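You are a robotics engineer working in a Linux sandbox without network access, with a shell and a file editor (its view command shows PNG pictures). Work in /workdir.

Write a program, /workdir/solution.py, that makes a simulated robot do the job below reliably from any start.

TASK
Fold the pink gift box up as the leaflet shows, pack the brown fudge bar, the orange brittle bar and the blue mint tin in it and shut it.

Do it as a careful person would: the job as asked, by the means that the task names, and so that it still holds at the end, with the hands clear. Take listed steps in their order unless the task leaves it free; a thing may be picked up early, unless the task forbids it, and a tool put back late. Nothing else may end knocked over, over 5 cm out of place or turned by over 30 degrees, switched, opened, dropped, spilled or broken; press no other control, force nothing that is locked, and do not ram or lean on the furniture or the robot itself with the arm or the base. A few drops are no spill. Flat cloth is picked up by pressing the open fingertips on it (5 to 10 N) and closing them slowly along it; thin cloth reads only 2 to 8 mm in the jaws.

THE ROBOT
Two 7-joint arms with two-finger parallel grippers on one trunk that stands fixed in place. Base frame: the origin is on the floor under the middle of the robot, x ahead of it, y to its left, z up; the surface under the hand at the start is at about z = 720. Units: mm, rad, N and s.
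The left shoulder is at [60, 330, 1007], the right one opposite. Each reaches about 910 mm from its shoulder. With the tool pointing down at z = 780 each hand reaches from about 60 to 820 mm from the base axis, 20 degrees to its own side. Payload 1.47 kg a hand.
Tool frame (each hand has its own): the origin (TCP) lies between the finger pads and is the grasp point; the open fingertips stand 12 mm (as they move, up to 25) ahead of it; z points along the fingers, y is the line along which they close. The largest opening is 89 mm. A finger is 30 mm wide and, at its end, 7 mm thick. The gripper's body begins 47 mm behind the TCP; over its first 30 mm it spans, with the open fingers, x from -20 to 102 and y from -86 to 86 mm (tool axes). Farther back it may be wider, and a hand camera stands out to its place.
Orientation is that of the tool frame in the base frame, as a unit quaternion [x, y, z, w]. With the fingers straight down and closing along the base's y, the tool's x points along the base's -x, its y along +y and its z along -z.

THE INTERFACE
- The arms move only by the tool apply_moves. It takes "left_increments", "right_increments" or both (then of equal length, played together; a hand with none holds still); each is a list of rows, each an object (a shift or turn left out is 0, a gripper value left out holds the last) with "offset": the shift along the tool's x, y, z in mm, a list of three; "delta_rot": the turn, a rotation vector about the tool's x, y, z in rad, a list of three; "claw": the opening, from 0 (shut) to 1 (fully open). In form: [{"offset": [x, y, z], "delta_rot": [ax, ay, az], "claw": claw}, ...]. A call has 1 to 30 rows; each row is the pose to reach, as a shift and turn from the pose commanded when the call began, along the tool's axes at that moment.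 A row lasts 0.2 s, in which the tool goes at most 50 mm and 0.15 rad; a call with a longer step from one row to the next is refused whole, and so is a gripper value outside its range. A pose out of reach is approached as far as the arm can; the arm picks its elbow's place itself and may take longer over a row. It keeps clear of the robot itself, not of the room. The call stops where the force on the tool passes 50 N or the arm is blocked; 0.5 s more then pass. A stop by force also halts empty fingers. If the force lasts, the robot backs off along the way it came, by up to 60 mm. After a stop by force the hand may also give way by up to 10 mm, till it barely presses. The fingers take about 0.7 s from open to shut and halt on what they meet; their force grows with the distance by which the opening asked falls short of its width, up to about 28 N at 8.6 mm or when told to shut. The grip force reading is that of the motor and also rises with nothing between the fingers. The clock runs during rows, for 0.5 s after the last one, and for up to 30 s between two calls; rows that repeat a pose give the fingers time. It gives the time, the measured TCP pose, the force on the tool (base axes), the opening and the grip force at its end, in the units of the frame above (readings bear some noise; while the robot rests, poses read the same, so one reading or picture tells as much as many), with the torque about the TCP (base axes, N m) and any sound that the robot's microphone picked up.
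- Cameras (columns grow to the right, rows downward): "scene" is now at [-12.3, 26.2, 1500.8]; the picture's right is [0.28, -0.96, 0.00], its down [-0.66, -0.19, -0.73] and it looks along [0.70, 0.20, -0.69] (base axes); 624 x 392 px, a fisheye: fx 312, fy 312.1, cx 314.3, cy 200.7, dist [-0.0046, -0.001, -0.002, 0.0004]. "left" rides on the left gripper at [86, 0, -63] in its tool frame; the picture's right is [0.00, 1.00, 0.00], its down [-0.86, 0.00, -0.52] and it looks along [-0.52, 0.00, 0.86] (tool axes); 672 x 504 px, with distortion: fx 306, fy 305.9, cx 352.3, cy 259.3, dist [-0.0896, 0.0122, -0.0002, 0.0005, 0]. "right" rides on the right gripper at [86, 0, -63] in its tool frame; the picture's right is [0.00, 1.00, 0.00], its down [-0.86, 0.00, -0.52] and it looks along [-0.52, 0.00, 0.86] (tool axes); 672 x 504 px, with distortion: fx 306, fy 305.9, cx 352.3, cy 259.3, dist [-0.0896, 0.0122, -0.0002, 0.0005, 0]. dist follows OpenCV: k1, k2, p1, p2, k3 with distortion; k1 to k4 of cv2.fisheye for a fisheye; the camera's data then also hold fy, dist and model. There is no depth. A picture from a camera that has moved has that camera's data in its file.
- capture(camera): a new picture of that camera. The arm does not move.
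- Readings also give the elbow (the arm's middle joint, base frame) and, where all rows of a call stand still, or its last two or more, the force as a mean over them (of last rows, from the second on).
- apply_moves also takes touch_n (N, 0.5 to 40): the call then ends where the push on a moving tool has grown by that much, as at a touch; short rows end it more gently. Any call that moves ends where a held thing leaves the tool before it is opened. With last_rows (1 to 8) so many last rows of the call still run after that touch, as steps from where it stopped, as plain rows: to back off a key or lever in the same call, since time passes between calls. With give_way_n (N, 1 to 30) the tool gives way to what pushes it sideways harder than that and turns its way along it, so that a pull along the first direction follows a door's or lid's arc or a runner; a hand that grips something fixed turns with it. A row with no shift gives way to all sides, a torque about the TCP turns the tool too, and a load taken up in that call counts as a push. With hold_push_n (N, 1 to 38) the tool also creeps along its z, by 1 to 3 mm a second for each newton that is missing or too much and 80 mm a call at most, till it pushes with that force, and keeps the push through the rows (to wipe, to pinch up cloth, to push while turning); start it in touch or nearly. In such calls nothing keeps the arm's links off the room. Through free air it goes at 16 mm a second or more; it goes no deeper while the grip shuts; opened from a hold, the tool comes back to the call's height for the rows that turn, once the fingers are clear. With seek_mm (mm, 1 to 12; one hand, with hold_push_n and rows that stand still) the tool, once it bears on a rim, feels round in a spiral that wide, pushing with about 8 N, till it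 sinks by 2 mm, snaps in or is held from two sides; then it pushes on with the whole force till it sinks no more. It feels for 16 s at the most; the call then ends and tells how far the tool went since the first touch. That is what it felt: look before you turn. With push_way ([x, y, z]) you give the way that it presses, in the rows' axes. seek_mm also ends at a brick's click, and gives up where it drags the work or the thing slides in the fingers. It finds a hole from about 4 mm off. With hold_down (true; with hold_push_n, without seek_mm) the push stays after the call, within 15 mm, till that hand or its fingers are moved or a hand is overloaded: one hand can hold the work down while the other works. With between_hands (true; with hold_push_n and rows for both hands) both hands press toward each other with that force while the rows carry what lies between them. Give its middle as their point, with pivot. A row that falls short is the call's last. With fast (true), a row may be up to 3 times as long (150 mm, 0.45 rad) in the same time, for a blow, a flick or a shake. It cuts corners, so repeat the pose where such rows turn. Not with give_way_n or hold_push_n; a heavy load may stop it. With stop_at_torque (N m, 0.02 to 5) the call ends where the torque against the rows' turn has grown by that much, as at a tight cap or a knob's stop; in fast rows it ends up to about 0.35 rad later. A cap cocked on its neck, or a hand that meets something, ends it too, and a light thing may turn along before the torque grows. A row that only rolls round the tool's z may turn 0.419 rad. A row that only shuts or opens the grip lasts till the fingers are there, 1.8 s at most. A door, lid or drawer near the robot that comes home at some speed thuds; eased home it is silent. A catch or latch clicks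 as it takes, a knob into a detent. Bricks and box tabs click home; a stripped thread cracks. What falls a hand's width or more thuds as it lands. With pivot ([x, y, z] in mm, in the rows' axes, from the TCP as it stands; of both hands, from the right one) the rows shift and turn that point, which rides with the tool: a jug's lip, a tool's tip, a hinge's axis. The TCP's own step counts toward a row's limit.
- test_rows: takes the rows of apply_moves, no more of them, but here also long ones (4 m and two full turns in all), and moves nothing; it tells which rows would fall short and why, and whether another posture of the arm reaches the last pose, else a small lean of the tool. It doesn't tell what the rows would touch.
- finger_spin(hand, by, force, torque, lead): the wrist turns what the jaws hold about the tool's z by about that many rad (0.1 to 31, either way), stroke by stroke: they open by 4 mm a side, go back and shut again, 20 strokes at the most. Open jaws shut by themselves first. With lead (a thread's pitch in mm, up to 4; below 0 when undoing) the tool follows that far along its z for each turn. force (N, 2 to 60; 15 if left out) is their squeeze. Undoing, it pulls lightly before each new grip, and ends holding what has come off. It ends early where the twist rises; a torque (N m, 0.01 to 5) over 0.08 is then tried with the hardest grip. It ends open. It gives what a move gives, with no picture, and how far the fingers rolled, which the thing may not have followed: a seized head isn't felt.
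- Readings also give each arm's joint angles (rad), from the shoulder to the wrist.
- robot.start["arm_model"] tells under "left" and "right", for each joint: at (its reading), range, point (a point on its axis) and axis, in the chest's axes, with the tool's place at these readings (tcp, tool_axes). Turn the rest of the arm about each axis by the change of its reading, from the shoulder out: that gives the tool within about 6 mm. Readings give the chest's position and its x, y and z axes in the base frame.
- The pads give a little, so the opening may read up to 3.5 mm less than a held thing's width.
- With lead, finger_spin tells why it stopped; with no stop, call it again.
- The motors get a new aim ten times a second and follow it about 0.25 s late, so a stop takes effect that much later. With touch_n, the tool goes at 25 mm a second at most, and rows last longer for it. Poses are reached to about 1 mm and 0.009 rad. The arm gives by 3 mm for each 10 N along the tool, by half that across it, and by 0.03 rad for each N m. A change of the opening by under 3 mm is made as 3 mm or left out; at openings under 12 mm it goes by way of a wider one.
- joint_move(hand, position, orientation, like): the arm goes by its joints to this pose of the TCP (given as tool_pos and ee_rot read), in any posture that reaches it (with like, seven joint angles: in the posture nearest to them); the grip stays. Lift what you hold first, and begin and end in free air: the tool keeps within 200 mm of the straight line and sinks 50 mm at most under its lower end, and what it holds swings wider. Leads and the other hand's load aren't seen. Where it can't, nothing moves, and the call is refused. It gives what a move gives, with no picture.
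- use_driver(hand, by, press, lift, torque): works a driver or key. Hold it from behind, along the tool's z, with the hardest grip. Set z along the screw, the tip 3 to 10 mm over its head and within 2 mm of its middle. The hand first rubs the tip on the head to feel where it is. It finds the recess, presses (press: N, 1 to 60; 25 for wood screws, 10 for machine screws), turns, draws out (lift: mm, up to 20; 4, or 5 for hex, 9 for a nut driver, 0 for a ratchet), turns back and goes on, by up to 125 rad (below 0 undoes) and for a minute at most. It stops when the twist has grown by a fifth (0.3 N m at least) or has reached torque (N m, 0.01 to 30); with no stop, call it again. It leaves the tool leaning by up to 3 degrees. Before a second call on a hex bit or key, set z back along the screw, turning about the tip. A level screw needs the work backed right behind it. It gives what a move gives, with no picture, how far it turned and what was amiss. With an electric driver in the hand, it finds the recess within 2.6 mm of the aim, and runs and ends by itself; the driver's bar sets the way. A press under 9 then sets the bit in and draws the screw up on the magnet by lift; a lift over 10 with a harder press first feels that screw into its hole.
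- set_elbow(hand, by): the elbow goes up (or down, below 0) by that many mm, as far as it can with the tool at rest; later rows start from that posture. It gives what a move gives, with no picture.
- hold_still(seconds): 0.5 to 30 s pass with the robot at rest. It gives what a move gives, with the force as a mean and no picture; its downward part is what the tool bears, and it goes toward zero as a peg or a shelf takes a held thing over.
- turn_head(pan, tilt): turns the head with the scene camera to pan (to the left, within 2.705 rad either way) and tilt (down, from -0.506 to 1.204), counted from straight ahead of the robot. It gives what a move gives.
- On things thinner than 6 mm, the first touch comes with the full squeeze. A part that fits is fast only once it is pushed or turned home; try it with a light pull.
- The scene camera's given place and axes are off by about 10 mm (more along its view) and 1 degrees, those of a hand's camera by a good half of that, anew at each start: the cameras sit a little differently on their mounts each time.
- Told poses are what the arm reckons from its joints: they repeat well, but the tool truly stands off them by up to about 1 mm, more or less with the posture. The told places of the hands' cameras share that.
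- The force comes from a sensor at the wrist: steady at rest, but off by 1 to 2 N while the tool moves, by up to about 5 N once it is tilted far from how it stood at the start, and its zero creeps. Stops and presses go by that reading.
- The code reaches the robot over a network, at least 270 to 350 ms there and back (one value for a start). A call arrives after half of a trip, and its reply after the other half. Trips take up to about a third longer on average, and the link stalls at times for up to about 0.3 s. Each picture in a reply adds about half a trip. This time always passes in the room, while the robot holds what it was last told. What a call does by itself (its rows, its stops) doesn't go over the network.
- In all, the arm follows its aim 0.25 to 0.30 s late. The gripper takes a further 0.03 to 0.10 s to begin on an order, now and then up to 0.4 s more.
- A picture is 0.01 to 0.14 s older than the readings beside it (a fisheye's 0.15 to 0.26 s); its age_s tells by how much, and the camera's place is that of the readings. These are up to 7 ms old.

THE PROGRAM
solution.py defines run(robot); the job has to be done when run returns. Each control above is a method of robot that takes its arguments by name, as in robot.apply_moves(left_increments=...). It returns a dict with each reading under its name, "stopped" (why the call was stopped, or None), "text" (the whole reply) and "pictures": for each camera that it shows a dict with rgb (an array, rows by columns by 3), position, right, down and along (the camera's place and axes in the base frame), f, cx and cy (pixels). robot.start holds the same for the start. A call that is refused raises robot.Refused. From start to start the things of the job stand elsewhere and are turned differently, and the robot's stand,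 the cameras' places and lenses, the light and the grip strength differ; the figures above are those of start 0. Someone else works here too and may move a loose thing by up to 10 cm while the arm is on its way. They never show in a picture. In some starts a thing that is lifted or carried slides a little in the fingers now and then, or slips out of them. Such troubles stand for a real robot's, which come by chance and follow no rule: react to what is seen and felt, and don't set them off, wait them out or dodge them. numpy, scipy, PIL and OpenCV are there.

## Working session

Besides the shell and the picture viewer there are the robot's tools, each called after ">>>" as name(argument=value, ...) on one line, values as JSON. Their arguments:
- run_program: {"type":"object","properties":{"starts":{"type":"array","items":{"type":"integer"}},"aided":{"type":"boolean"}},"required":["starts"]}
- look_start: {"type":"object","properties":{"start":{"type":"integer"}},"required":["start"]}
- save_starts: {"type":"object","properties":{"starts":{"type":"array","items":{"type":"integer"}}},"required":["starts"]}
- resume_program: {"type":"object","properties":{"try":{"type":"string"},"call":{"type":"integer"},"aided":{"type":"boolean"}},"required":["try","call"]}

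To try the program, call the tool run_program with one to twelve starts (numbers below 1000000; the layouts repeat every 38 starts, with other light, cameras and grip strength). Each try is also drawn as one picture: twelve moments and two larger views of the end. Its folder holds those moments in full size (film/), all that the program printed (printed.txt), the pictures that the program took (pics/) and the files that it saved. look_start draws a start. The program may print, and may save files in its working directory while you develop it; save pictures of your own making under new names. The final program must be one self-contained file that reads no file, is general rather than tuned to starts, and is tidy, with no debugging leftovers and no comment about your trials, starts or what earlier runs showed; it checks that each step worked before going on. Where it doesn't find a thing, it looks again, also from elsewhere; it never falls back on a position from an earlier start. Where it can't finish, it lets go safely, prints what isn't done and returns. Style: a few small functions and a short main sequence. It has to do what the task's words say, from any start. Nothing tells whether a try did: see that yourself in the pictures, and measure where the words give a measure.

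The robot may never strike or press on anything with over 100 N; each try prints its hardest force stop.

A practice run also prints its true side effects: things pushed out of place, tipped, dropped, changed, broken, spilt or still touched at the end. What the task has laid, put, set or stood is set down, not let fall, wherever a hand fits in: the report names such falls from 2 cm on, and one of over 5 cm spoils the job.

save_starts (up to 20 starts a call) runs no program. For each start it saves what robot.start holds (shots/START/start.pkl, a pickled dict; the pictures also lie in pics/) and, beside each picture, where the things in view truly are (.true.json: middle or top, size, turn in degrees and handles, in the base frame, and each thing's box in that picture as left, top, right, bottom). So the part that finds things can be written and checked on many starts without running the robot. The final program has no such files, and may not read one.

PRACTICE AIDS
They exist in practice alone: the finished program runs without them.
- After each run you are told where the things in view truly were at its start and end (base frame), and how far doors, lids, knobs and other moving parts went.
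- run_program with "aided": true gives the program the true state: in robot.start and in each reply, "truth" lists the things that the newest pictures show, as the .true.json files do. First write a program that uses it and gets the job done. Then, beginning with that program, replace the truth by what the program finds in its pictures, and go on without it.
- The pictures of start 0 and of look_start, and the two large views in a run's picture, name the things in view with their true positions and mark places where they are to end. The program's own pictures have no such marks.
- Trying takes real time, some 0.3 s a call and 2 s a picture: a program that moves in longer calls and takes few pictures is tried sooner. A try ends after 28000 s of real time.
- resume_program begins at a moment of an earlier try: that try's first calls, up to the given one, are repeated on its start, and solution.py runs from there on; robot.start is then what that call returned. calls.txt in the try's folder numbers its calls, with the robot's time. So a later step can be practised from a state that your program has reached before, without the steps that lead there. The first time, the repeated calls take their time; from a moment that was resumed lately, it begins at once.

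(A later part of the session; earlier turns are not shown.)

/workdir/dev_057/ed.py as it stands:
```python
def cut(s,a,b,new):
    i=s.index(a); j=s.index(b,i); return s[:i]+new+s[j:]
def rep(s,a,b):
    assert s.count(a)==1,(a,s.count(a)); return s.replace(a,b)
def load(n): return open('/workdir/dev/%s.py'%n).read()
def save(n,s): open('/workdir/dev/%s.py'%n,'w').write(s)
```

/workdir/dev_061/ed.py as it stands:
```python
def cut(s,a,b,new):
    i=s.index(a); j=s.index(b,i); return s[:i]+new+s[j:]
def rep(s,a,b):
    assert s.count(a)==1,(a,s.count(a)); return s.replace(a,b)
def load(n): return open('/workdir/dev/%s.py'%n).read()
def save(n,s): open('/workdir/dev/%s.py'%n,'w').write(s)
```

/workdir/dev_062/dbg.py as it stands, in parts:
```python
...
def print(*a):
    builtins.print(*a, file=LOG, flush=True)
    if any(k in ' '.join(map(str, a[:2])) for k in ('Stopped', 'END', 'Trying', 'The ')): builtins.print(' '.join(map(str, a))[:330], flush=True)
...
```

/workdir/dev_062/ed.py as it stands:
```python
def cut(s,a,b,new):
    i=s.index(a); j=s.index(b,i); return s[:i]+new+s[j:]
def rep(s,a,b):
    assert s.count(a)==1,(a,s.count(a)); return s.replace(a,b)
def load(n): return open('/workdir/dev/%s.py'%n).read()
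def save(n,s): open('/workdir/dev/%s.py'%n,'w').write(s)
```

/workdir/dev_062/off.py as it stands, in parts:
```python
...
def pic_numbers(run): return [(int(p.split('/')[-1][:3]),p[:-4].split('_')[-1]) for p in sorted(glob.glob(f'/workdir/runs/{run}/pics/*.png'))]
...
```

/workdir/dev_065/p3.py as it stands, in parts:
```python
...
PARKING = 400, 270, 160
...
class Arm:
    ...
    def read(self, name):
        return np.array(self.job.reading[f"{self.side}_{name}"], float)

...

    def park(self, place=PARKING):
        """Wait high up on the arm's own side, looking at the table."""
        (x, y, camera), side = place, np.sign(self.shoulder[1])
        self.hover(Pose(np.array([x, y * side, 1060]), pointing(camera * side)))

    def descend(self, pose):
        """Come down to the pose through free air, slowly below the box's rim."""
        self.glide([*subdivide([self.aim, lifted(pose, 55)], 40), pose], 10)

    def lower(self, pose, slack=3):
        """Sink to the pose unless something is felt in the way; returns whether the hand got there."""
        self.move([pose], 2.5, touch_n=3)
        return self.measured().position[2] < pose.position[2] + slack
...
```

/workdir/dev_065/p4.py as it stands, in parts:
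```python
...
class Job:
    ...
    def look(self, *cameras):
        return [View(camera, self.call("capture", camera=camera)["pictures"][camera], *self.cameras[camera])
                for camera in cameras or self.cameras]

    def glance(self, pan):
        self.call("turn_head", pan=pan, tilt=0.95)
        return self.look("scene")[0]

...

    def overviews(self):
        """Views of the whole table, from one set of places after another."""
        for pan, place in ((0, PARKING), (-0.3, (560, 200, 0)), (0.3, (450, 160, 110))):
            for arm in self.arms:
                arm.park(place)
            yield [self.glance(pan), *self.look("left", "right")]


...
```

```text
truly, at the start (base frame, mm): pink gift box middle [552.0, -246.0, 721.0], turned -50.0 degrees; brown fudge bar middle [440.0, 80.0, 728.0], turned 12.0 degrees; pink gift box inside top [553.0, -245.0, 723.0], turned -50.0 degrees; orange brittle bar middle [351.0, -233.0, 728.0], turned 47.0 degrees; blue mint tin middle [766.0, -289.0, 728.0], turned 174.0 degrees; pink gift box inner wall middle [459.0, -323.0, 721.0], turned to 0.0 degrees (shut 90.0, open 0.0); pink gift box wall top middle [476.0, -309.0, 721.0], turned to -0.0 degrees (shut 90.0, open 0.0); pink gift box left back ear middle [546.0, -120.0, 721.0], turned to 0.0 degrees (shut 90.0, open 0.0); pink gift box front wall middle [493.0, -294.0, 721.0], turned to -0.0 degrees (shut 90.0, open 0.0); pink gift box left lid wing middle [609.0, -80.0, 721.0], turned to 0.0 degrees (shut 90.0, open 0.0); pink gift box right front ear middle [557.0, -373.0, 721.0], turned to -0.0 degrees (shut 90.0, open 0.0); pink gift box left side middle [488.0, -168.0, 721.0], turned to -0.0 degrees (shut 90.0, open 0.0); pink gift box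 left front ear middle [428.0, -218.0, 721.0], turned to -0.0 degrees (shut 90.0, open 0.0); pink gift box right side middle [617.0, -324.0, 721.0], turned to -0.0 degrees (shut 90.0, open 0.0); pink gift box back wall middle [611.0, -197.0, 721.0], turned to 0.0 degrees (shut 90.0, open 0.0); pink gift box lid middle [665.0, -152.0, 721.0], turned to 0.0 degrees (shut 90.0, open 0.0)
truly, at the end (base frame, mm): pink gift box inside top [532.0, -24.0, 723.0], turned 4.0 degrees; pink gift box wall top middle [536.0, -79.0, 761.0], turned to 80.8 degrees (shut 90.0, open 0.0); pink gift box front wall middle [536.0, -82.0, 741.0], turned to 89.3 degrees (shut 90.0, open 0.0); pink gift box inner wall middle [536.0, -75.0, 742.0], turned to 98.1 degrees (shut 90.0, open 0.0); pink gift box lid flap middle [535.0, -71.0, 744.0], turned to 85.4 degrees (shut 90.0, open 0.0); pink gift box left side middle [451.0, -31.0, 741.0], turned to 90.9 degrees (shut 90.0, open 0.0); pink gift box left lid wing middle [456.0, -26.0, 746.0], turned to 93.2 degrees (shut 90.0, open 0.0); pink gift box lid middle [532.0, -19.0, 760.0], turned to 93.9 degrees (shut 90.0, open 0.0); pink gift box back wall middle [528.0, 32.0, 741.0], turned to 86.8 degrees (shut 90.0, open 0.0)
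truly, parts that move: pink gift box inner wall turns from 90 (shut) to 0 (open) degrees: 0 at the start, 0 to 108.4 on the way, 98.1 at the end; pink gift box wall top turns from 90 (shut) to 0 (open) degrees: -0 at the start, -0 to 98.6 on the way, 80.8 at the end; pink gift box left back ear turns from 90 (shut) to 0 (open) degrees: 0 at the start, -72.7 to 153.1 on the way, 89.3 at the end; pink gift box front wall turns from 90 (shut) to 0 (open) degrees: -0 at the start, -0 to 90.8 on the way, 89.3 at the end; pink gift box left lid wing turns from 90 (shut) to 0 (open) degrees: 0 at the start, 0 to 157.7 on the way, 93.2 at the end; pink gift box right front ear turns from 90 (shut) to 0 (open) degrees: -0 at the start, -77 to 155.2 on the way, 89.5 at the end; pink gift box left side turns from 90 (shut) to 0 (open) degrees: -0 at the start, -0 to 158.6 on the way, 90.9 at the end; pink gift box left front ear turns from 90 (shut) to 0 (open) degrees: -0 at the start, -72.7 to 154.7 on the way, 89.5 at the end
Trying again to lay the blank ready: stopped (left hand): the held thing left the tool; the commanded pose is now the measured one
Trying again to lay the blank ready: the mint tin is not under the hand
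The box is folded, packed and shut.

start 147: the program ran to its end; ended at 1856 s after 861 calls; force stops 0; side effects: none; picture: runs/065_start147/film.png
truly, at the start (base frame, mm): pink gift box middle [532.0, -515.0, 721.0], turned -37.0 degrees; brown fudge bar middle [334.0, -277.0, 728.0], turned 3.0 degrees; pink gift box inside top [533.0, -514.0, 723.0], turned -37.0 degrees; orange brittle bar middle [324.0, -433.0, 728.0], turned 172.0 degrees; blue mint tin middle [734.0, -469.0, 728.0], turned 101.0 degrees; pink gift box left side middle [451.0, -455.0, 721.0], turned to -0.0 degrees (shut 90.0, open 0.0); pink gift box left front ear middle [405.0, -517.0, 721.0], turned to -0.0 degrees (shut 90.0, open 0.0); pink gift box left back ear middle [497.0, -394.0, 721.0], turned to 0.0 degrees (shut 90.0, open 0.0); pink gift box front wall middle [487.0, -576.0, 721.0], turned to -0.0 degrees (shut 90.0, open 0.0); pink gift box wall top middle [473.0, -595.0, 721.0], turned to -0.0 degrees (shut 90.0, open 0.0); pink gift box inner wall middle [459.0, -613.0, 721.0], turned to 0.0 degrees (shut 90.0, open 0.0); pink gift box back wall middle [578.0, -454.0, 721.0], turned to 0.0 degrees (shut 90.0, open 0.0); pink gift box left lid wing middle [549.0, -341.0, 721.0], turned to 0.0 degrees (shut 90.0, open 0.0); pink gift box lid middle [621.0, -397.0, 721.0], turned to 0.0 degrees (shut 90.0, open 0.0); pink gift box right side middle [613.0, -576.0, 721.0], turned to -0.0 degrees (shut 90.0, open 0.0); pink gift box right front ear middle [567.0, -638.0, 721.0], turned to -0.0 degrees (shut 90.0, open 0.0)
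truly, at the end (base frame, mm): pink gift box middle [471.0, -141.0, 722.0], turned 172.0 degrees; brown fudge bar middle [682.0, -622.0, 728.0], turned -30.0 degrees; pink gift box inside top [471.0, -143.0, 723.0], turned 172.0 degrees; orange brittle bar middle [701.0, -200.0, 728.0], turned -180.0 degrees; blue mint tin middle [691.0, -80.0, 728.0], turned 130.0 degrees; pink gift box right lid wing middle [361.0, -278.0, 722.0], turned to 0.0 degrees (shut 90.0, open 0.0); pink gift box lid middle [451.0, -287.0, 722.0], turned to 0.0 degrees (shut 90.0, open 0.0); pink gift box right back ear middle [361.0, -203.0, 722.0], turned to 0.0 degrees (shut 90.0, open 0.0); pink gift box back wall middle [461.0, -217.0, 722.0], turned to -0.0 degrees (shut 90.0, open 0.0); pink gift box lid flap middle [442.0, -353.0, 721.0], turned to 0.0 degrees (shut 90.0, open 0.0); pink gift box left lid wing middle [541.0, -302.0, 722.0], turned to 0.0 degrees (shut 90.0, open 0.0); pink gift box right side middle [371.0, -128.0, 722.0], turned to 0.0 degrees (shut 90.0, open 0.0); pink gift box left back ear middle [561.0, -230.0, 722.0], turned to 0.0 degrees (shut 90.0, open 0.0); pink gift box left side middle [571.0, -155.0, 722.0], turned to 0.0 degrees (shut 90.0, open 0.0); pink gift box right front ear middle [381.0, -51.0, 722.0], turned to 0.0 degrees (shut 90.0, open 0.0); pink gift box front wall middle [481.0, -66.0, 722.0], turned to 0.0 degrees (shut 90.0, open 0.0)
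truly, parts that move: pink gift box left side turns from 90 (shut) to 0 (open) degrees: -0 at the start, -0 to -0 on the way, 0 at the end; pink gift box left front ear turns from 90 (shut) to 0 (open) degrees: -0 at the start, -0 to -0 on the way, 0 at the end; pink gift box left back ear turns from 90 (shut) to 0 (open) degrees: 0 at the start, 0 to 0 on the way, 0 at the end; pink gift box front wall turns from 90 (shut) to 0 (open) degrees: -0 at the start, -0 to -0 on the way, 0 at the end; pink gift box wall top turns from 90 (shut) to 0 (open) degrees: -0 at the start, -0 to -0 on the way, -0 at the end; pink gift box inner wall turns from 90 (shut) to 0 (open) degrees: 0 at the start, 0 to 0 on the way, -0 at the end; pink gift box back wall turns from 90 (shut) to 0 (open) degrees: 0 at the start, 0 to 0 on the way, -0 at the end; pink gift box left lid wing turns from 90 (shut) to 0 (open) degrees: 0 at the start, 0 to 0 on the way, 0 at the end
Trying again to lay the blank ready: it found no way there; nothing moved
Trying again to lay the blank ready: it found no way there; nothing moved
Trying again to lay the blank ready: it found no way there; nothing moved
Trying again to lay the blank ready: it found no way there; nothing moved
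Trying again to lay the blank ready: it found no way there; nothing moved
Trying again to lay the blank ready: it found no way there; nothing moved
Trying again to lay the blank ready: it found no way there; nothing moved
Trying again to lay the blank ready: it found no way there; nothing moved
Trying again to lay the blank ready: it found no way there; nothing moved
Trying again to lay the blank ready: it found no way there; nothing moved
Trying again to lay the blank ready: it found no way there; nothing moved
Trying again to lay the blank ready: it found no way there; nothing moved
Trying again to lay the blank ready: it found no way there; nothing moved
Trying again to lay the blank ready: it found no way there; nothing moved
Trying again to lay the blank ready: it found no way there; nothing moved
Trying again to lay the blank ready: it found no way there; nothing moved
Trying again to lay the blank ready: it found no way there; nothing moved
Trying again to lay the blank ready: it found no way there; nothing moved
Trying again to lay the blank ready: it found no way there; nothing moved
Trying again to lay the blank ready: it found no way there; nothing moved
Trying again to lay the blank ready: it found no way there; nothing moved
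Stopped: could not lay the blank ready. Not done: lay the blank ready; fold the sides up; fold the ears in; lock the front wall; fold the wings and the flap in; raise the back wall and the lid; pack the sweets; shut the box.

start 141: the program ran to its end; ended at 1425 s after 646 calls; force stops 0; side effects: none; picture: runs/065_start141/film.png
truly, at the start (base frame, mm): pink gift box middle [528.0, -295.0, 721.0], turned -6.0 degrees; brown fudge bar middle [364.0, -129.0, 728.0], turned -119.0 degrees; pink gift box inside top [528.0, -293.0, 723.0], turned -6.0 degrees; orange brittle bar middle [442.0, -9.0, 728.0], turned 63.0 degrees; blue mint tin middle [709.0, -194.0, 728.0], turned -14.0 degrees; pink gift box left front ear middle [420.0, -362.0, 721.0], turned to -0.0 degrees (shut 90.0, open 0.0); pink gift box inner wall middle [516.0, -416.0, 721.0], turned to 0.0 degrees (shut 90.0, open 0.0); pink gift box wall top middle [518.0, -394.0, 721.0], turned to -0.0 degrees (shut 90.0, open 0.0); pink gift box lid flap middle [549.0, -82.0, 721.0], turned to 0.0 degrees (shut 90.0, open 0.0); pink gift box front wall middle [521.0, -371.0, 721.0], turned to -0.0 degrees (shut 90.0, open 0.0); pink gift box left lid wing middle [452.0, -137.0, 721.0], turned to 0.0 degrees (shut 90.0, open 0.0); pink gift box left side middle [427.0, -285.0, 721.0], turned to -0.0 degrees (shut 90.0, open 0.0); pink gift box lid middle [543.0, -148.0, 721.0], turned to 0.0 degrees (shut 90.0, open 0.0); pink gift box right front ear middle [621.0, -382.0, 721.0], turned to -0.0 degrees (shut 90.0, open 0.0); pink gift box left back ear middle [435.0, -210.0, 721.0], turned to 0.0 degrees (shut 90.0, open 0.0); pink gift box right lid wing middle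 [634.0, -155.0, 721.0], turned to 0.0 degrees (shut 90.0, open 0.0)
truly, at the end (base frame, mm): pink gift box inside top [521.0, -53.0, 723.0], turned 10.0 degrees; pink gift box wall top middle [530.0, -107.0, 761.0], turned to 80.8 degrees (shut 90.0, open 0.0); pink gift box left lid wing middle [445.0, -63.0, 746.0], turned to 92.4 degrees (shut 90.0, open 0.0); pink gift box left side middle [441.0, -69.0, 741.0], turned to 90.8 degrees (shut 90.0, open 0.0); pink gift box front wall middle [531.0, -111.0, 741.0], turned to 89.3 degrees (shut 90.0, open 0.0); pink gift box lid flap middle [529.0, -99.0, 745.0], turned to 85.8 degrees (shut 90.0, open 0.0); pink gift box inner wall middle [530.0, -104.0, 742.0], turned to 98.1 degrees (shut 90.0, open 0.0); pink gift box lid middle [520.0, -48.0, 760.0], turned to 93.5 degrees (shut 90.0, open 0.0); pink gift box back wall middle [512.0, 2.0, 741.0], turned to 86.8 degrees (shut 90.0, open 0.0); pink gift box right side middle [601.0, -41.0, 741.0], turned to 90.7 degrees (shut 90.0, open 0.0)
truly, parts that move: pink gift box left front ear turns from 90 (shut) to 0 (open) degrees: -0 at the start, -75.6 to 156.9 on the way, 89.5 at the end; pink gift box inner wall turns from 90 (shut) to 0 (open) degrees: 0 at the start, 0 to 108.4 on the way, 98.1 at the end; pink gift box wall top turns from 90 (shut) to 0 (open) degrees: -0 at the start, -0 to 98.5 on the way, 80.8 at the end; pink gift box lid flap turns from 90 (shut) to 0 (open) degrees: 0 at the start, 0 to 116.3 on the way, 85.8 at the end; pink gift box front wall turns from 90 (shut) to 0 (open) degrees: -0 at the start, -0 to 90.8 on the way, 89.3 at the end; pink gift box left lid wing turns from 90 (shut) to 0 (open) degrees: 0 at the start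, 0 to 156.3 on the way, 92.4 at the end; pink gift box left side turns from 90 (shut) to 0 (open) degrees: -0 at the start, -0 to 159.5 on the way, 90.8 at the end; pink gift box lid turns from 90 (shut) to 0 (open) degrees: 0 at the start, 0 to 93.5 on the way, 93.5 at the end
The box is folded, packed and shut.

start 134: the program ran to its end; ended at 1112 s after 495 calls; force stops 0; side effects: none; picture: runs/065_start134/film.png
truly, at the start (base frame, mm): pink gift box middle [545.0, -60.0, 721.0], turned -74.0 degrees; brown fudge bar middle [330.0, -61.0, 728.0], turned 132.0 degrees; pink gift box inside top [547.0, -59.0, 723.0], turned -74.0 degrees; orange brittle bar middle [364.0, -164.0, 728.0], turned 152.0 degrees; blue mint tin middle [537.0, -293.0, 728.0], turned 22.0 degrees; pink gift box left front ear middle [443.0, 16.0, 721.0], turned to -0.0 degrees (shut 90.0, open 0.0); pink gift box left side middle [517.0, 38.0, 721.0], turned to -0.0 degrees (shut 90.0, open 0.0); pink gift box right front ear middle [499.0, -178.0, 721.0], turned to -0.0 degrees (shut 90.0, open 0.0); pink gift box left back ear middle [589.0, 58.0, 721.0], turned to 0.0 degrees (shut 90.0, open 0.0); pink gift box front wall middle [472.0, -81.0, 721.0], turned to -0.0 degrees (shut 90.0, open 0.0); pink gift box wall top middle [450.0, -87.0, 721.0], turned to -0.0 degrees (shut 90.0, open 0.0); pink gift box inner wall middle [428.0, -94.0, 721.0], turned to 0.0 degrees (shut 90.0, open 0.0); pink gift box right side middle [574.0, -157.0, 721.0], turned to -0.0 degrees (shut 90.0, open 0.0); pink gift box back wall middle [618.0, -38.0, 721.0], turned to 0.0 degrees (shut 90.0, open 0.0); pink gift box left lid wing middle [663.0, 70.0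, 721.0], turned to 0.0 degrees (shut 90.0, open 0.0); pink gift box lid middle [687.0, -18.0, 721.0], turned to 0.0 degrees (shut 90.0, open 0.0)
truly, at the end (base frame, mm): pink gift box inside top [536.0, -1.0, 723.0], turned -1.0 degrees; pink gift box wall top middle [535.0, -56.0, 761.0], turned to 80.8 degrees (shut 90.0, open 0.0); pink gift box front wall middle [535.0, -59.0, 741.0], turned to 89.3 degrees (shut 90.0, open 0.0); pink gift box back wall middle [536.0, 55.0, 741.0], turned to 86.7 degrees (shut 90.0, open 0.0); pink gift box lid flap middle [535.0, -48.0, 746.0], turned to 86.3 degrees (shut 90.0, open 0.0); pink gift box inner wall middle [535.0, -52.0, 742.0], turned to 98.0 degrees (shut 90.0, open 0.0); pink gift box left lid wing middle [460.0, 3.0, 747.0], turned to 94.6 degrees (shut 90.0, open 0.0); pink gift box left side middle [454.0, -2.0, 741.0], turned to 90.9 degrees (shut 90.0, open 0.0); pink gift box lid middle [536.0, 5.0, 761.0], turned to 92.8 degrees (shut 90.0, open 0.0)
truly, parts that move: pink gift box left front ear turns from 90 (shut) to 0 (open) degrees: -0 at the start, -73.3 to 154.2 on the way, 89.5 at the end; pink gift box left side turns from 90 (shut) to 0 (open) degrees: -0 at the start, -0 to 158.8 on the way, 90.9 at the end; pink gift box right front ear turns from 90 (shut) to 0 (open) degrees: -0 at the start, -77.3 to 154.8 on the way, 89.5 at the end; pink gift box left back ear turns from 90 (shut) to 0 (open) degrees: 0 at the start, -73.3 to 154 on the way, 89.3 at the end; pink gift box front wall turns from 90 (shut) to 0 (open) degrees: -0 at the start, -0 to 90.8 on the way, 89.3 at the end; pink gift box wall top turns from 90 (shut) to 0 (open) degrees: -0 at the start, -0 to 98.6 on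 the way, 80.8 at the end; pink gift box inner wall turns from 90 (shut) to 0 (open) degrees: 0 at the start, 0 to 107.7 on the way, 98 at the end; pink gift box right side turns from 90 (shut) to 0 (open) degrees: -0 at the start, -0 to 160 on the way, 90.9 at the end
The box is folded, packed and shut.

start 118: the program ran to its end; ended at 1179 s after 547 calls; force stops 0; side effects: none; picture: runs/065_start118/film.png
truly, at the start (base frame, mm): pink gift box middle [653.0, -289.0, 721.0], turned 169.0 degrees; brown fudge bar middle [417.0, 113.0, 728.0], turned 117.0 degrees; pink gift box inside top [652.0, -291.0, 723.0], turned 169.0 degrees; orange brittle bar middle [396.0, -107.0, 728.0], turned 90.0 degrees; blue mint tin middle [820.0, -249.0, 728.0], turned 99.0 degrees; pink gift box right lid wing middle [534.0, -418.0, 721.0], turned to 0.0 degrees (shut 90.0, open 0.0); pink gift box right back ear middle [539.0, -343.0, 721.0], turned to 0.0 degrees (shut 90.0, open 0.0); pink gift box right side middle [553.0, -269.0, 721.0], turned to -0.0 degrees (shut 90.0, open 0.0); pink gift box lid middle [624.0, -433.0, 721.0], turned to 0.0 degrees (shut 90.0, open 0.0); pink gift box lid flap middle [611.0, -499.0, 721.0], turned to 0.0 degrees (shut 90.0, open 0.0); pink gift box back wall middle [638.0, -364.0, 721.0], turned to 0.0 degrees (shut 90.0, open 0.0); pink gift box right front ear middle [569.0, -193.0, 721.0], turned to -0.0 degrees (shut 90.0, open 0.0); pink gift box left lid wing middle [712.0, -453.0, 721.0], turned to 0.0 degrees (shut 90.0, open 0.0); pink gift box front wall middle [668.0, -214.0, 721.0], turned to -0.0 degrees (shut 90.0, open 0.0); pink gift box left back ear middle [737.0, -383.0, 721.0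], turned to 0.0 degrees (shut 90.0, open 0.0); pink gift box wall top middle [672.0, -192.0, 721.0], turned to -0.0 degrees (shut 90.0, open 0.0)
truly, at the end (base frame, mm): pink gift box inside top [539.0, -27.0, 723.0], turned 180.0 degrees; pink gift box back wall middle [538.0, -83.0, 741.0], turned to 86.8 degrees (shut 90.0, open 0.0); pink gift box right lid wing middle [462.0, -30.0, 746.0], turned to 93.6 degrees (shut 90.0, open 0.0); pink gift box right side middle [457.0, -25.0, 741.0], turned to 90.8 degrees (shut 90.0, open 0.0); pink gift box lid middle [539.0, -33.0, 760.0], turned to 93.4 degrees (shut 90.0, open 0.0); pink gift box wall top middle [539.0, 28.0, 761.0], turned to 80.8 degrees (shut 90.0, open 0.0); pink gift box front wall middle [539.0, 31.0, 741.0], turned to 89.3 degrees (shut 90.0, open 0.0); pink gift box inner wall middle [539.0, 24.0, 742.0], turned to 98.0 degrees (shut 90.0, open 0.0); pink gift box lid flap middle [539.0, 20.0, 745.0], turned to 85.9 degrees (shut 90.0, open 0.0)
truly, parts that move: pink gift box right lid wing turns from 90 (shut) to 0 (open) degrees: 0 at the start, 0 to 158.4 on the way, 93.6 at the end; pink gift box right back ear turns from 90 (shut) to 0 (open) degrees: 0 at the start, -73.4 to 153.9 on the way, 89.3 at the end; pink gift box right side turns from 90 (shut) to 0 (open) degrees: -0 at the start, -0 to 158.8 on the way, 90.8 at the end; pink gift box lid turns from 90 (shut) to 0 (open) degrees: 0 at the start, 0 to 93.4 on the way, 93.4 at the end; pink gift box lid flap turns from 90 (shut) to 0 (open) degrees: 0 at the start, 0 to 115.2 on the way, 85.9 at the end; pink gift box back wall turns from 90 (shut) to 0 (open) degrees: 0 at the start, -0.3 to 91 on the way, 86.8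 at the end; pink gift box right front ear turns from 90 (shut) to 0 (open) degrees: -0 at the start, -73.4 to 154.7 on the way, 89.5 at the end; pink gift box left lid wing turns from 90 (shut) to 0 (open) degrees: 0 at the start, 0 to 169.2 on the way, 99.7 at the end
The box is folded, packed and shut.

start 122: the program ran to its end; ended at 1161 s after 539 calls; force stops 0; side effects: none; picture: runs/065_start122/film.png
truly, at the start (base frame, mm): pink gift box middle [586.0, -113.0, 721.0], turned 176.0 degrees; brown fudge bar middle [752.0, -69.0, 728.0], turned -85.0 degrees; pink gift box inside top [586.0, -114.0, 723.0], turned 176.0 degrees; orange brittle bar middle [379.0, -127.0, 728.0], turned -49.0 degrees; blue mint tin middle [739.0, -198.0, 728.0], turned 13.0 degrees; pink gift box inner wall middle [593.0, 9.0, 721.0], turned to 0.0 degrees (shut 90.0, open 0.0); pink gift box wall top middle [592.0, -14.0, 721.0], turned to -0.0 degrees (shut 90.0, open 0.0); pink gift box front wall middle [590.0, -37.0, 721.0], turned to -0.0 degrees (shut 90.0, open 0.0); pink gift box right front ear middle [490.0, -29.0, 721.0], turned to -0.0 degrees (shut 90.0, open 0.0); pink gift box right lid wing middle [486.0, -257.0, 721.0], turned to 0.0 degrees (shut 90.0, open 0.0); pink gift box left front ear middle [691.0, -42.0, 721.0], turned to -0.0 degrees (shut 90.0, open 0.0); pink gift box right back ear middle [480.0, -182.0, 721.0], turned to 0.0 degrees (shut 90.0, open 0.0); pink gift box lid flap middle [572.0, -326.0, 721.0], turned to 0.0 degrees (shut 90.0, open 0.0); pink gift box lid middle [577.0, -260.0, 721.0], turned to 0.0 degrees (shut 90.0, open 0.0); pink gift box right side middle [485.0, -107.0, 721.0],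 turned to -0.0 degrees (shut 90.0, open 0.0); pink gift box back wall middle [581.0, -189.0, 721.0], turned to 0.0 degrees (shut 90.0, open 0.0)
truly, at the end (base frame, mm): pink gift box inside top [549.0, -25.0, 723.0], turned 175.0 degrees; pink gift box back wall middle [544.0, -81.0, 741.0], turned to 86.7 degrees (shut 90.0, open 0.0); pink gift box right lid wing middle [473.0, -21.0, 747.0], turned to 93.5 degrees (shut 90.0, open 0.0); pink gift box lid middle [548.0, -30.0, 761.0], turned to 92.8 degrees (shut 90.0, open 0.0); pink gift box wall top middle [554.0, 30.0, 761.0], turned to 80.8 degrees (shut 90.0, open 0.0); pink gift box right side middle [468.0, -16.0, 741.0], turned to 90.9 degrees (shut 90.0, open 0.0); pink gift box front wall middle [554.0, 33.0, 741.0], turned to 89.3 degrees (shut 90.0, open 0.0); pink gift box lid flap middle [553.0, 22.0, 746.0], turned to 86.4 degrees (shut 90.0, open 0.0); pink gift box inner wall middle [553.0, 26.0, 742.0], turned to 98.0 degrees (shut 90.0, open 0.0)
truly, parts that move: pink gift box inner wall turns from 90 (shut) to 0 (open) degrees: 0 at the start, 0 to 108.3 on the way, 98 at the end; pink gift box wall top turns from 90 (shut) to 0 (open) degrees: -0 at the start, -0 to 98.6 on the way, 80.8 at the end; pink gift box front wall turns from 90 (shut) to 0 (open) degrees: -0 at the start, -0 to 90.8 on the way, 89.3 at the end; pink gift box right front ear turns from 90 (shut) to 0 (open) degrees: -0 at the start, -75.5 to 154.6 on the way, 89.5 at the end; pink gift box right lid wing turns from 90 (shut) to 0 (open) degrees: 0 at the start, 0 to 158.3 on the way, 93.5 at the end; pink gift box left front ear turns from 90 (shut) to 0 (open) degrees: -0 at the start, -77.4 to 154.3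 on the way, 89.5 at the end; pink gift box right back ear turns from 90 (shut) to 0 (open) degrees: 0 at the start, -75.5 to 156.5 on the way, 89.3 at the end; pink gift box lid flap turns from 90 (shut) to 0 (open) degrees: 0 at the start, 0 to 114.5 on the way, 86.4 at the end
Trying again to pack the brittle bar: the brittle bar slipped out
The box is folded, packed and shut.

start 114: the program ran to its end; ended at 1208 s after 550 calls; force stops 0; side effects: none; picture: runs/065_start114/film.png
truly, at the start (base frame, mm): pink gift box middle [578.0, -157.0, 721.0], turned 162.0 degrees; brown fudge bar middle [395.0, -17.0, 728.0], turned 39.0 degrees; pink gift box inside top [577.0, -159.0, 723.0], turned 162.0 degrees; orange brittle bar middle [352.0, -178.0, 728.0], turned -81.0 degrees; blue mint tin middle [807.0, -279.0, 728.0], turned 98.0 degrees; pink gift box right front ear middle [506.0, -52.0, 721.0], turned to -0.0 degrees (shut 90.0, open 0.0); pink gift box right lid wing middle [444.0, -271.0, 721.0], turned to 0.0 degrees (shut 90.0, open 0.0); pink gift box lid flap middle [510.0, -360.0, 721.0], turned to 0.0 degrees (shut 90.0, open 0.0); pink gift box right side middle [482.0, -125.0, 721.0], turned to -0.0 degrees (shut 90.0, open 0.0); pink gift box lid middle [531.0, -297.0, 721.0], turned to 0.0 degrees (shut 90.0, open 0.0); pink gift box inner wall middle [616.0, -42.0, 721.0], turned to 0.0 degrees (shut 90.0, open 0.0); pink gift box wall top middle [609.0, -63.0, 721.0], turned to -0.0 degrees (shut 90.0, open 0.0); pink gift box front wall middle [602.0, -85.0, 721.0], turned to -0.0 degrees (shut 90.0, open 0.0); pink gift box right back ear middle [458.0, -197.0, 721.0], turned to 0.0 degrees (shut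 90.0, open 0.0); pink gift box back wall middle [554.0, -230.0, 721.0], turned to 0.0 degrees (shut 90.0, open 0.0); pink gift box left lid wing middle [617.0, -328.0, 721.0], turned to 0.0 degrees (shut 90.0, open 0.0)
truly, at the end (base frame, mm): pink gift box inside top [540.0, -36.0, 723.0], turned 180.0 degrees; pink gift box back wall middle [540.0, -92.0, 741.0], turned to 86.8 degrees (shut 90.0, open 0.0); pink gift box right lid wing middle [464.0, -38.0, 747.0], turned to 93.9 degrees (shut 90.0, open 0.0); pink gift box right side middle [459.0, -33.0, 741.0], turned to 90.8 degrees (shut 90.0, open 0.0); pink gift box lid middle [540.0, -41.0, 761.0], turned to 93.1 degrees (shut 90.0, open 0.0); pink gift box wall top middle [541.0, 20.0, 761.0], turned to 80.8 degrees (shut 90.0, open 0.0); pink gift box front wall middle [541.0, 23.0, 741.0], turned to 89.3 degrees (shut 90.0, open 0.0); pink gift box inner wall middle [541.0, 16.0, 742.0], turned to 98.1 degrees (shut 90.0, open 0.0); pink gift box lid flap middle [541.0, 11.0, 745.0], turned to 86.1 degrees (shut 90.0, open 0.0)
truly, parts that move: pink gift box right front ear turns from 90 (shut) to 0 (open) degrees: -0 at the start, -74.7 to 153 on the way, 89.5 at the end; pink gift box right lid wing turns from 90 (shut) to 0 (open) degrees: 0 at the start, 0 to 158.7 on the way, 93.9 at the end; pink gift box lid flap turns from 90 (shut) to 0 (open) degrees: 0 at the start, 0 to 114.6 on the way, 86.1 at the end; pink gift box right side turns from 90 (shut) to 0 (open) degrees: -0 at the start, -0 to 159.2 on the way, 90.8 at the end; pink gift box lid turns from 90 (shut) to 0 (open) degrees: 0 at the start, 0 to 93.1 on the way, 93.1 at the end; pink gift box inner wall turns from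 90 (shut) to 0 (open) degrees: 0 at the start, 0 to 108.5 on the way, 98.1 at the end; pink gift box wall top turns from 90 (shut) to 0 (open) degrees: -0 at the start, -0 to 98.6 on the way, 80.8 at the end; pink gift box front wall turns from 90 (shut) to 0 (open) degrees: -0 at the start, -0 to 90.8 on the way, 89.3 at the end
The box is folded, packed and shut.

start 115: the program ran to its end; ended at 1085 s after 491 calls; force stops 0; side effects: none; picture: runs/065_start115/film.png
truly, at the start (base frame, mm): pink gift box middle [567.0, -147.0, 721.0], turned -163.0 degrees; brown fudge bar middle [399.0, -33.0, 728.0], turned 148.0 degrees; pink gift box inside top [568.0, -149.0, 723.0], turned -163.0 degrees; orange brittle bar middle [360.0, -276.0, 728.0], turned -175.0 degrees; blue mint tin middle [816.0, -320.0, 728.0], turned -125.0 degrees; pink gift box right back ear middle [493.0, -249.0, 721.0], turned to 0.0 degrees (shut 90.0, open 0.0); pink gift box right side middle [470.0, -177.0, 721.0], turned to -0.0 degrees (shut 90.0, open 0.0); pink gift box right lid wing middle [524.0, -317.0, 721.0], turned to 0.0 degrees (shut 90.0, open 0.0); pink gift box right front ear middle [448.0, -103.0, 721.0], turned to -0.0 degrees (shut 90.0, open 0.0); pink gift box back wall middle [589.0, -220.0, 721.0], turned to 0.0 degrees (shut 90.0, open 0.0); pink gift box lid middle [610.0, -288.0, 721.0], turned to 0.0 degrees (shut 90.0, open 0.0); pink gift box front wall middle [545.0, -74.0, 721.0], turned to -0.0 degrees (shut 90.0, open 0.0); pink gift box lid flap middle [629.0, -352.0, 721.0], turned to 0.0 degrees (shut 90.0, open 0.0); pink gift box wall top middle [538.0, -52.0, 721.0], turned to -0.0 degrees (shut 90.0,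 open 0.0); pink gift box inner wall middle [532.0, -31.0, 721.0], turned to 0.0 degrees (shut 90.0, open 0.0); pink gift box left back ear middle [686.0, -190.0, 721.0], turned to 0.0 degrees (shut 90.0, open 0.0)
truly, at the end (base frame, mm): pink gift box inside top [547.0, -41.0, 723.0], turned -179.0 degrees; pink gift box right lid wing middle [471.0, -46.0, 747.0], turned to 93.3 degrees (shut 90.0, open 0.0); pink gift box back wall middle [548.0, -97.0, 741.0], turned to 86.7 degrees (shut 90.0, open 0.0); pink gift box right side middle [466.0, -42.0, 741.0], turned to 90.9 degrees (shut 90.0, open 0.0); pink gift box lid middle [547.0, -47.0, 761.0], turned to 92.9 degrees (shut 90.0, open 0.0); pink gift box wall top middle [546.0, 14.0, 761.0], turned to 80.8 degrees (shut 90.0, open 0.0); pink gift box front wall middle [545.0, 17.0, 741.0], turned to 89.3 degrees (shut 90.0, open 0.0); pink gift box inner wall middle [546.0, 10.0, 742.0], turned to 98.0 degrees (shut 90.0, open 0.0); pink gift box lid flap middle [546.0, 6.0, 746.0], turned to 86.3 degrees (shut 90.0, open 0.0)
truly, parts that move: pink gift box right back ear turns from 90 (shut) to 0 (open) degrees: 0 at the start, -72.6 to 155.6 on the way, 89.3 at the end; pink gift box right side turns from 90 (shut) to 0 (open) degrees: -0 at the start, -0 to 158.6 on the way, 90.9 at the end; pink gift box right lid wing turns from 90 (shut) to 0 (open) degrees: 0 at the start, 0 to 157.9 on the way, 93.3 at the end; pink gift box right front ear turns from 90 (shut) to 0 (open) degrees: -0 at the start, -72.6 to 154.8 on the way, 89.5 at the end; pink gift box back wall turns from 90 (shut) to 0 (open) degrees: 0 at the start, -0.3 to 91.1 on the way, 86.7 at the end; pink gift box lid turns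 from 90 (shut) to 0 (open) degrees: 0 at the start, 0 to 92.9 on the way, 92.9 at the end; pink gift box front wall turns from 90 (shut) to 0 (open) degrees: -0 at the start, -0 to 90.8 on the way, 89.3 at the end; pink gift box lid flap turns from 90 (shut) to 0 (open) degrees: 0 at the start, 0 to 115.3 on the way, 86.3 at the end
The box is folded, packed and shut.

start 116: the program ran to its end; ended at 1252 s after 571 calls; force stops 0; side effects: none; picture: runs/065_start116/film.png
truly, at the start (base frame, mm): pink gift box middle [508.0, -210.0, 721.0], turned -53.0 degrees; brown fudge bar middle [355.0, 10.0, 728.0], turned -108.0 degrees; pink gift box inside top [510.0, -209.0, 723.0], turned -53.0 degrees; orange brittle bar middle [309.0, -195.0, 728.0], turned 133.0 degrees; blue mint tin middle [717.0, -335.0, 728.0], turned 149.0 degrees; pink gift box left back ear middle [509.0, -84.0, 721.0], turned to 0.0 degrees (shut 90.0, open 0.0); pink gift box left lid wing middle [574.0, -48.0, 721.0], turned to 0.0 degrees (shut 90.0, open 0.0); pink gift box left side middle [448.0, -129.0, 721.0], turned to -0.0 degrees (shut 90.0, open 0.0); pink gift box inner wall middle [411.0, -282.0, 721.0], turned to 0.0 degrees (shut 90.0, open 0.0); pink gift box wall top middle [429.0, -269.0, 721.0], turned to -0.0 degrees (shut 90.0, open 0.0); pink gift box front wall middle [447.0, -255.0, 721.0], turned to -0.0 degrees (shut 90.0, open 0.0); pink gift box left front ear middle [386.0, -175.0, 721.0], turned to -0.0 degrees (shut 90.0, open 0.0); pink gift box back wall middle [570.0, -165.0, 721.0], turned to 0.0 degrees (shut 90.0, open 0.0); pink gift box lid middle [627.0, -122.0, 721.0], turned to 0.0 degrees (shut 90.0, open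 0.0); pink gift box right front ear middle [506.0, -337.0, 721.0], turned to -0.0 degrees (shut 90.0, open 0.0); pink gift box lid flap middle [680.0, -83.0, 721.0], turned to 0.0 degrees (shut 90.0, open 0.0)
truly, at the end (base frame, mm): pink gift box inside top [537.0, 13.0, 723.0], turned -3.0 degrees; pink gift box wall top middle [534.0, -42.0, 761.0], turned to 80.8 degrees (shut 90.0, open 0.0); pink gift box back wall middle [539.0, 69.0, 741.0], turned to 86.7 degrees (shut 90.0, open 0.0); pink gift box left lid wing middle [461.0, 20.0, 747.0], turned to 94.5 degrees (shut 90.0, open 0.0); pink gift box left side middle [455.0, 16.0, 741.0], turned to 90.9 degrees (shut 90.0, open 0.0); pink gift box front wall middle [533.0, -45.0, 741.0], turned to 89.3 degrees (shut 90.0, open 0.0); pink gift box lid middle [537.0, 19.0, 761.0], turned to 92.7 degrees (shut 90.0, open 0.0); pink gift box lid flap middle [534.0, -34.0, 746.0], turned to 86.5 degrees (shut 90.0, open 0.0); pink gift box inner wall middle [534.0, -38.0, 742.0], turned to 98.0 degrees (shut 90.0, open 0.0)
truly, parts that move: pink gift box left back ear turns from 90 (shut) to 0 (open) degrees: 0 at the start, -74.5 to 155.1 on the way, 89.3 at the end; pink gift box left lid wing turns from 90 (shut) to 0 (open) degrees: 0 at the start, 0 to 159.4 on the way, 94.5 at the end; pink gift box left side turns from 90 (shut) to 0 (open) degrees: -0 at the start, -0 to 159.2 on the way, 90.9 at the end; pink gift box inner wall turns from 90 (shut) to 0 (open) degrees: 0 at the start, 0 to 108.3 on the way, 98 at the end; pink gift box wall top turns from 90 (shut) to 0 (open) degrees: -0 at the start, -0 to 98.6 on the way, 80.8 at the end; pink gift box front wall turns from 90 (shut)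 to 0 (open) degrees: -0 at the start, -0 to 90.8 on the way, 89.3 at the end; pink gift box left front ear turns from 90 (shut) to 0 (open) degrees: -0 at the start, -74.6 to 154.9 on the way, 89.5 at the end; pink gift box back wall turns from 90 (shut) to 0 (open) degrees: 0 at the start, -0.4 to 91 on the way, 86.7 at the end
Trying again to lay the blank ready: the fudge bar was not gripped
The box is folded, packed and shut.
```

```bash
cd /workdir; grep -n -i -m6 'refus\|no way' runs/065_start147/calls.txt | cut -c1-300; grep -n joint_move runs/065_start147/calls.txt | cut -c1-260 | sed -n 60,110p
```

```text
247:247 572.1 s joint_move
252:252 582.8 s joint_move
257:257 599.3 s joint_move
259:259 605.8 s joint_move
268:268 625.4 s joint_move
269:269 629.3 s joint_move
274:274 640.3 s joint_move
275:275 643.6 s joint_move
280:280 655.0 s joint_move
285:285 670.0 s joint_move
287:287 673.8 s joint_move
296:296 693.0 s joint_move
297:297 696.9 s joint_move
302:302 707.8 s joint_move
303:303 711.2 s joint_move
308:308 724.3 s joint_move
313:313 736.5 s joint_move
315:315 743.5 s joint_move
324:324 763.2 s joint_move
325:325 767.1 s joint_move
330:330 778.2 s joint_move
331:331 781.6 s joint_move
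337:337 791.7 s joint_move
339:339 794.8 s joint_move
340:340 796.6 s joint_move
349:349 815.6 s joint_move
350:350 819.5 s joint_move
355:355 830.3 s joint_move
356:356 833.7 s joint_move
362:362 843.6 s joint_move
364:364 846.7 s joint_move
365:365 848.5 s joint_move
374:374 868.0 s joint_move
375:375 871.9 s joint_move
380:380 883.1 s joint_move
381:381 886.5 s joint_move
387:387 897.2 s joint_move
389:389 901.0 s joint_move
390:390 902.7 s joint_move
399:399 921.8 s joint_move
400:400 925.8 s joint_move
405:405 937.0 s joint_move
406:406 940.5 s joint_move
412:412 950.6 s joint_move
414:414 953.7 s joint_move
415:415 955.5 s joint_move
424:424 974.9 s joint_move
425:425 978.8 s joint_move
430:430 989.6 s joint_move
431:431 993.0 s joint_move
437:437 1003.7 s joint_move
```

View /workdir/runs/065_start147/film.png

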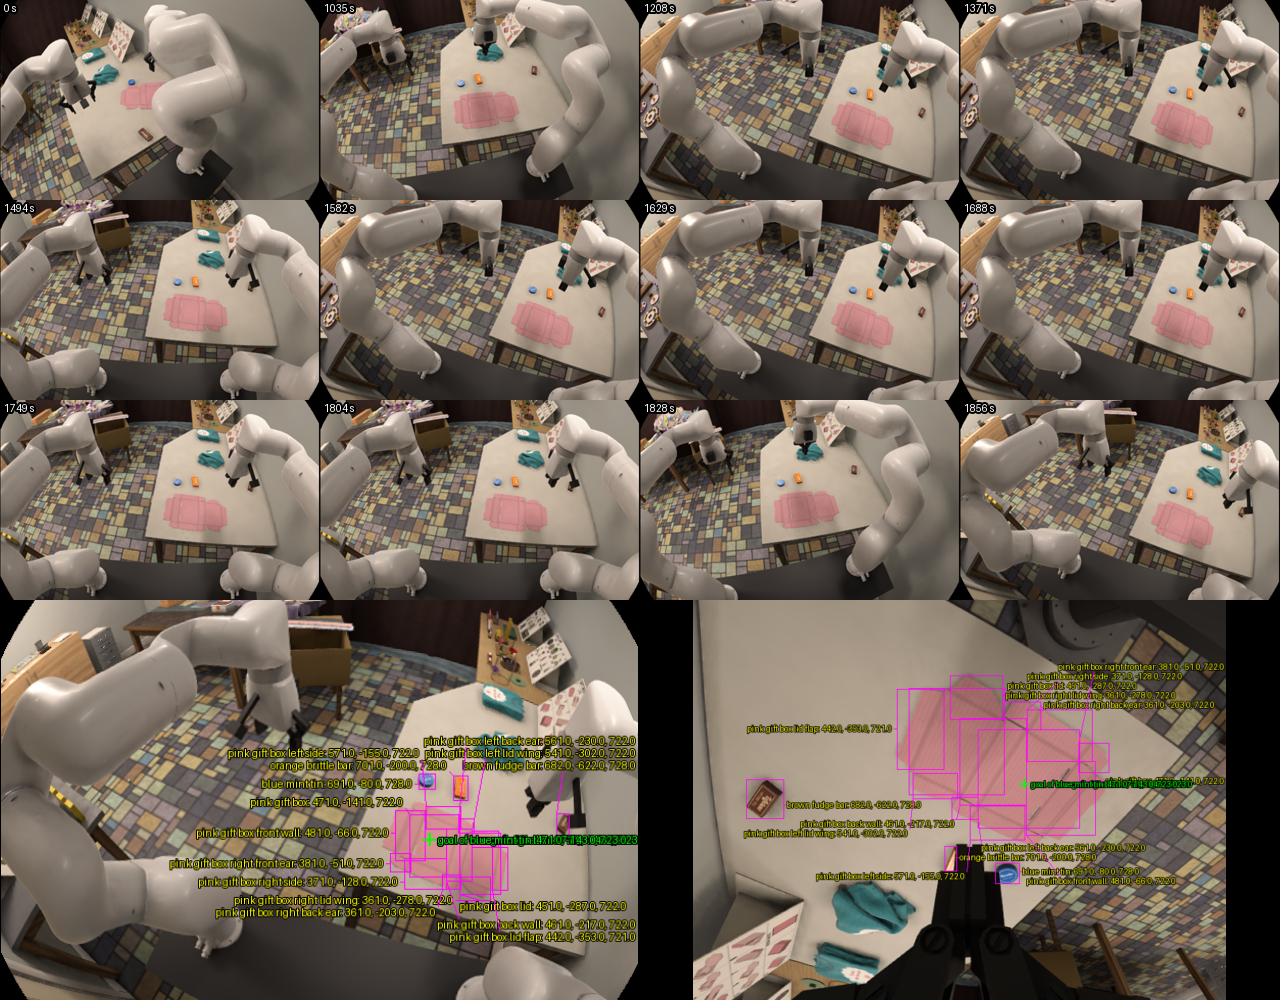

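```bash
cd /workdir && sed -n 322,352p runs/065_start147/calls.txt; ls runs/065_start147; cat dev/off.py | head -60
```

```text
322 754.1 s capture
323 754.7 s capture
324 763.2 s joint_move
325 767.1 s joint_move
326 768.6 s turn_head
327 769.0 s capture
328 769.6 s capture
329 770.1 s capture
330 778.2 s joint_move
331 781.6 s joint_move
332 783.3 s turn_head
333 783.7 s capture
334 784.3 s capture
335 784.9 s capture
336 789.8 s capture
337 791.7 s joint_move
338 792.1 s capture
339 794.8 s joint_move
340 796.6 s joint_move
341 798.2 s turn_head
342 798.5 s capture
343 799.0 s capture
344 799.6 s capture
345 805.9 s turn_head
346 806.2 s capture
347 806.8 s capture
348 807.4 s capture
349 815.6 s joint_move
350 819.5 s joint_move
351 821.0 s turn_head
352 821.4 s capture
calls.txt
film
film.png
pics
printed.txt
solution.py
import pickle,json,time,sys,glob
exec(''.join(open('/workdir/dev/p%d.py'%i).read() for i in (1,2,3,4)))
np.set_printoptions(precision=1,suppress=True,linewidth=200)
_d=open('/workdir/dev/dbg.py').read(); TRUE={}
exec(_d[_d.index('NAMES ='):_d.index('def where')]+_d[_d.index('def true_box'):_d.index('import builtins')])
def shot(s):
    st=pickle.load(open(f'/workdir/shots/{s}/start.pkl','rb')); T={}
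    for c in ('scene','left','right'):
        for t in json.load(open(f'/workdir/shots/{s}/pics/000_{c}.true.json'))['things']: T[t['name']]=t
    return st,[View(c,st['pictures'][c],np.zeros(6)) for c in ('scene','left','right')],T
def looks(run):
    "list of dicts tag,t,pics,mounts,box,truth,reading"
    f=open(glob.glob(f'/workdir/runs/{run}/looks.pkl')[0],'rb'); L=[]
    while f.peek(1): L.append(pickle.load(f))
    return L
def views_of(l,mounts=None): return [View(c,{**p,'rgb':cv2.imdecode(p['rgb'],1)},*(mounts or l['mounts'])[c]) for c,p in l['pics'].items()]
def truth_of(l): TRUE.clear(); TRUE.update(l['truth']); return true_box()
def draw(v,box=None,pink=False,label=''):
    im=np.uint8(np.dstack([v.pink]*3)*255) if pink else v.picture['rgb'][...,::-1].copy()
    if box:
        for p in pink_borders(v,box,PANELS)[2]: cv2.circle(im,tuple(np.int32(p*8)),6,(0,255,0),-1,cv2.LINE_AA,3)
    cv2.putText(im,label,(4,16),0,0.5,(0,255,255),1); return cv2.copyMakeBorder(im,0,504-im.shape[0],0,672-im.shape[1],0)
def sheet(ims,cols=3,sc=0.66):
    ims=[cv2.resize(i,None,fx=sc,fy=sc,interpolation=cv2.INTER_AREA) for i in ims]
    while len(ims)%cols: ims.append(ims[0]*0)
    cv2.imwrite('/workdir/pics/m.png',np.vstack([np.hstack(ims[i:i+cols]) for i in range(0,len(ims),cols)]))
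def job_of(l):
    job=Job.__new__(Job); job.reading=l['reading']; job.arms=[Arm(job,s) for s in ('left','right')]
    job.table=Table.__new__(Table); vars(job.table).update(l['table']); job.cameras,job.box=l['mounts'],Box(*l['box']); return job
def pic(run,n,mounts=None):
    p=glob.glob(f'/workdir/runs/{run}/pics/{n:03d}_*.png')[0]; c=p[:-4].split('_')[-1]
    d=json.load(open(p[:-3]+'json')); d={k:(np.array(v) if isinstance(v,list) else v) for k,v in d.items()}; d['rgb']=cv2.imread(p)[...,::-1]
    return View(c,d,*(mounts[c] if mounts else (np.zeros(6),None)))
def pic_numbers(run): return [(int(p.split('/')[-1][:3]),p[:-4].split('_')[-1]) for p in sorted(glob.glob(f'/workdir/runs/{run}/pics/*.png'))]
def survey_of(run):
    N=pic_numbers(run); seq=''.join(c[0] for n,c in N); i=max(seq.rfind('slllrrr'),seq.rfind('srrrlll'))
    views=[pic(run,n) for n,c in N[i:i+7]]
    box=fit_box(views,search_box(views[0],Box(0,0,0),range(0,360,4)),PANELS,reaches=WIDE_SEARCH+(2,2),calibrate=True)
    return box,{v.camera:(v.mount,v.white) for v in views}
```

```bash
cd /workdir && python3 - <<'E'
exec(open('dev/ed.py').read())
s=load('p4')
s=rep(s,'''    def overviews(self):
        """Views of the whole table, from one set of places after another."""
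        for pan, place in ((0, PARKING), (-0.3, (560, 200, 0)), (0.3, (450, 160, 110))):
            for arm in self.arms:
                arm.park(place)
            yield [self.glance(pan), *self.look("left", "right")]
''','''    def park(self, place=PARKING):
        for arm in self.arms:
            arm.park(place)

    def overviews(self):
        """Views of the whole table, from one set of places after another; the arms end parked each time."""
        for pan, place in ((0, PARKING), (-0.3, (560, 200, 0)), (0.3, (450, 160, 110))):
            self.park(place)
            views = [self.glance(pan), *self.look("left", "right")]
            self.park()
            yield views
''')
save('p4',s)
E
python3 - <<'E'
exec(open('/workdir/dev/off.py').read())
N=pic_numbers('065_start147'); print(len(N), N[:5], N[-3:])
import json
for n,c in N[-30:]:
    p=glob.glob(f'/workdir/runs/065_start147/pics/{n:03d}_{c}.json')[0]; d=json.load(open(p)); print(n,c,np.array(d['position']))
E
```

```text
418 [(0, 'left'), (0, 'right'), (0, 'scene'), (2, 'scene'), (4, 'scene')] [(884, 'right'), (885, 'scene'), (887, 'left')]
833 scene [ -24.3   24.2 1484. ]
835 left [497.7  51.5 946.1]
840 scene [ -20.6   -0.  1484. ]
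841 left [ 318.9  300.  1121.9]
842 right [ 318.2 -300.  1123.5]
844 scene [ -20.6   -0.  1484. ]
845 left [ 318.9  300.  1121.9]
846 right [ 318.2 -300.  1123.5]
850 scene [ -24.2  -23.9 1484. ]
851 left [ 646.4  200.9 1122. ]
852 right [ 647.5 -199.8 1122.8]
856 scene [ -24.2   23.9 1484. ]
857 left [ 420.2  241.6 1121.8]
858 right [ 420.4 -241.6 1123.3]
859 scene [ -24.2   23.9 1484. ]
861 left [498.   52.2 946.8]
866 scene [ -20.6    0.1 1484. ]
867 left [ 319.2  298.4 1122. ]
868 right [ 317.9 -300.  1122.9]
870 scene [ -20.6    0.1 1484. ]
871 left [ 319.2  298.4 1122. ]
872 right [ 317.9 -300.  1122.9]
876 scene [ -24.3  -24.1 1484. ]
877 left [ 646.8  200.2 1121.9]
878 right [ 647.3 -199.9 1122.7]
882 scene [ -24.3   24.2 1484. ]
883 left [ 420.3  241.  1121.6]
884 right [ 421.  -242.2 1122.5]
885 scene [ -24.3   24.2 1484. ]
887 left [498.7  50.6 946.5]
```

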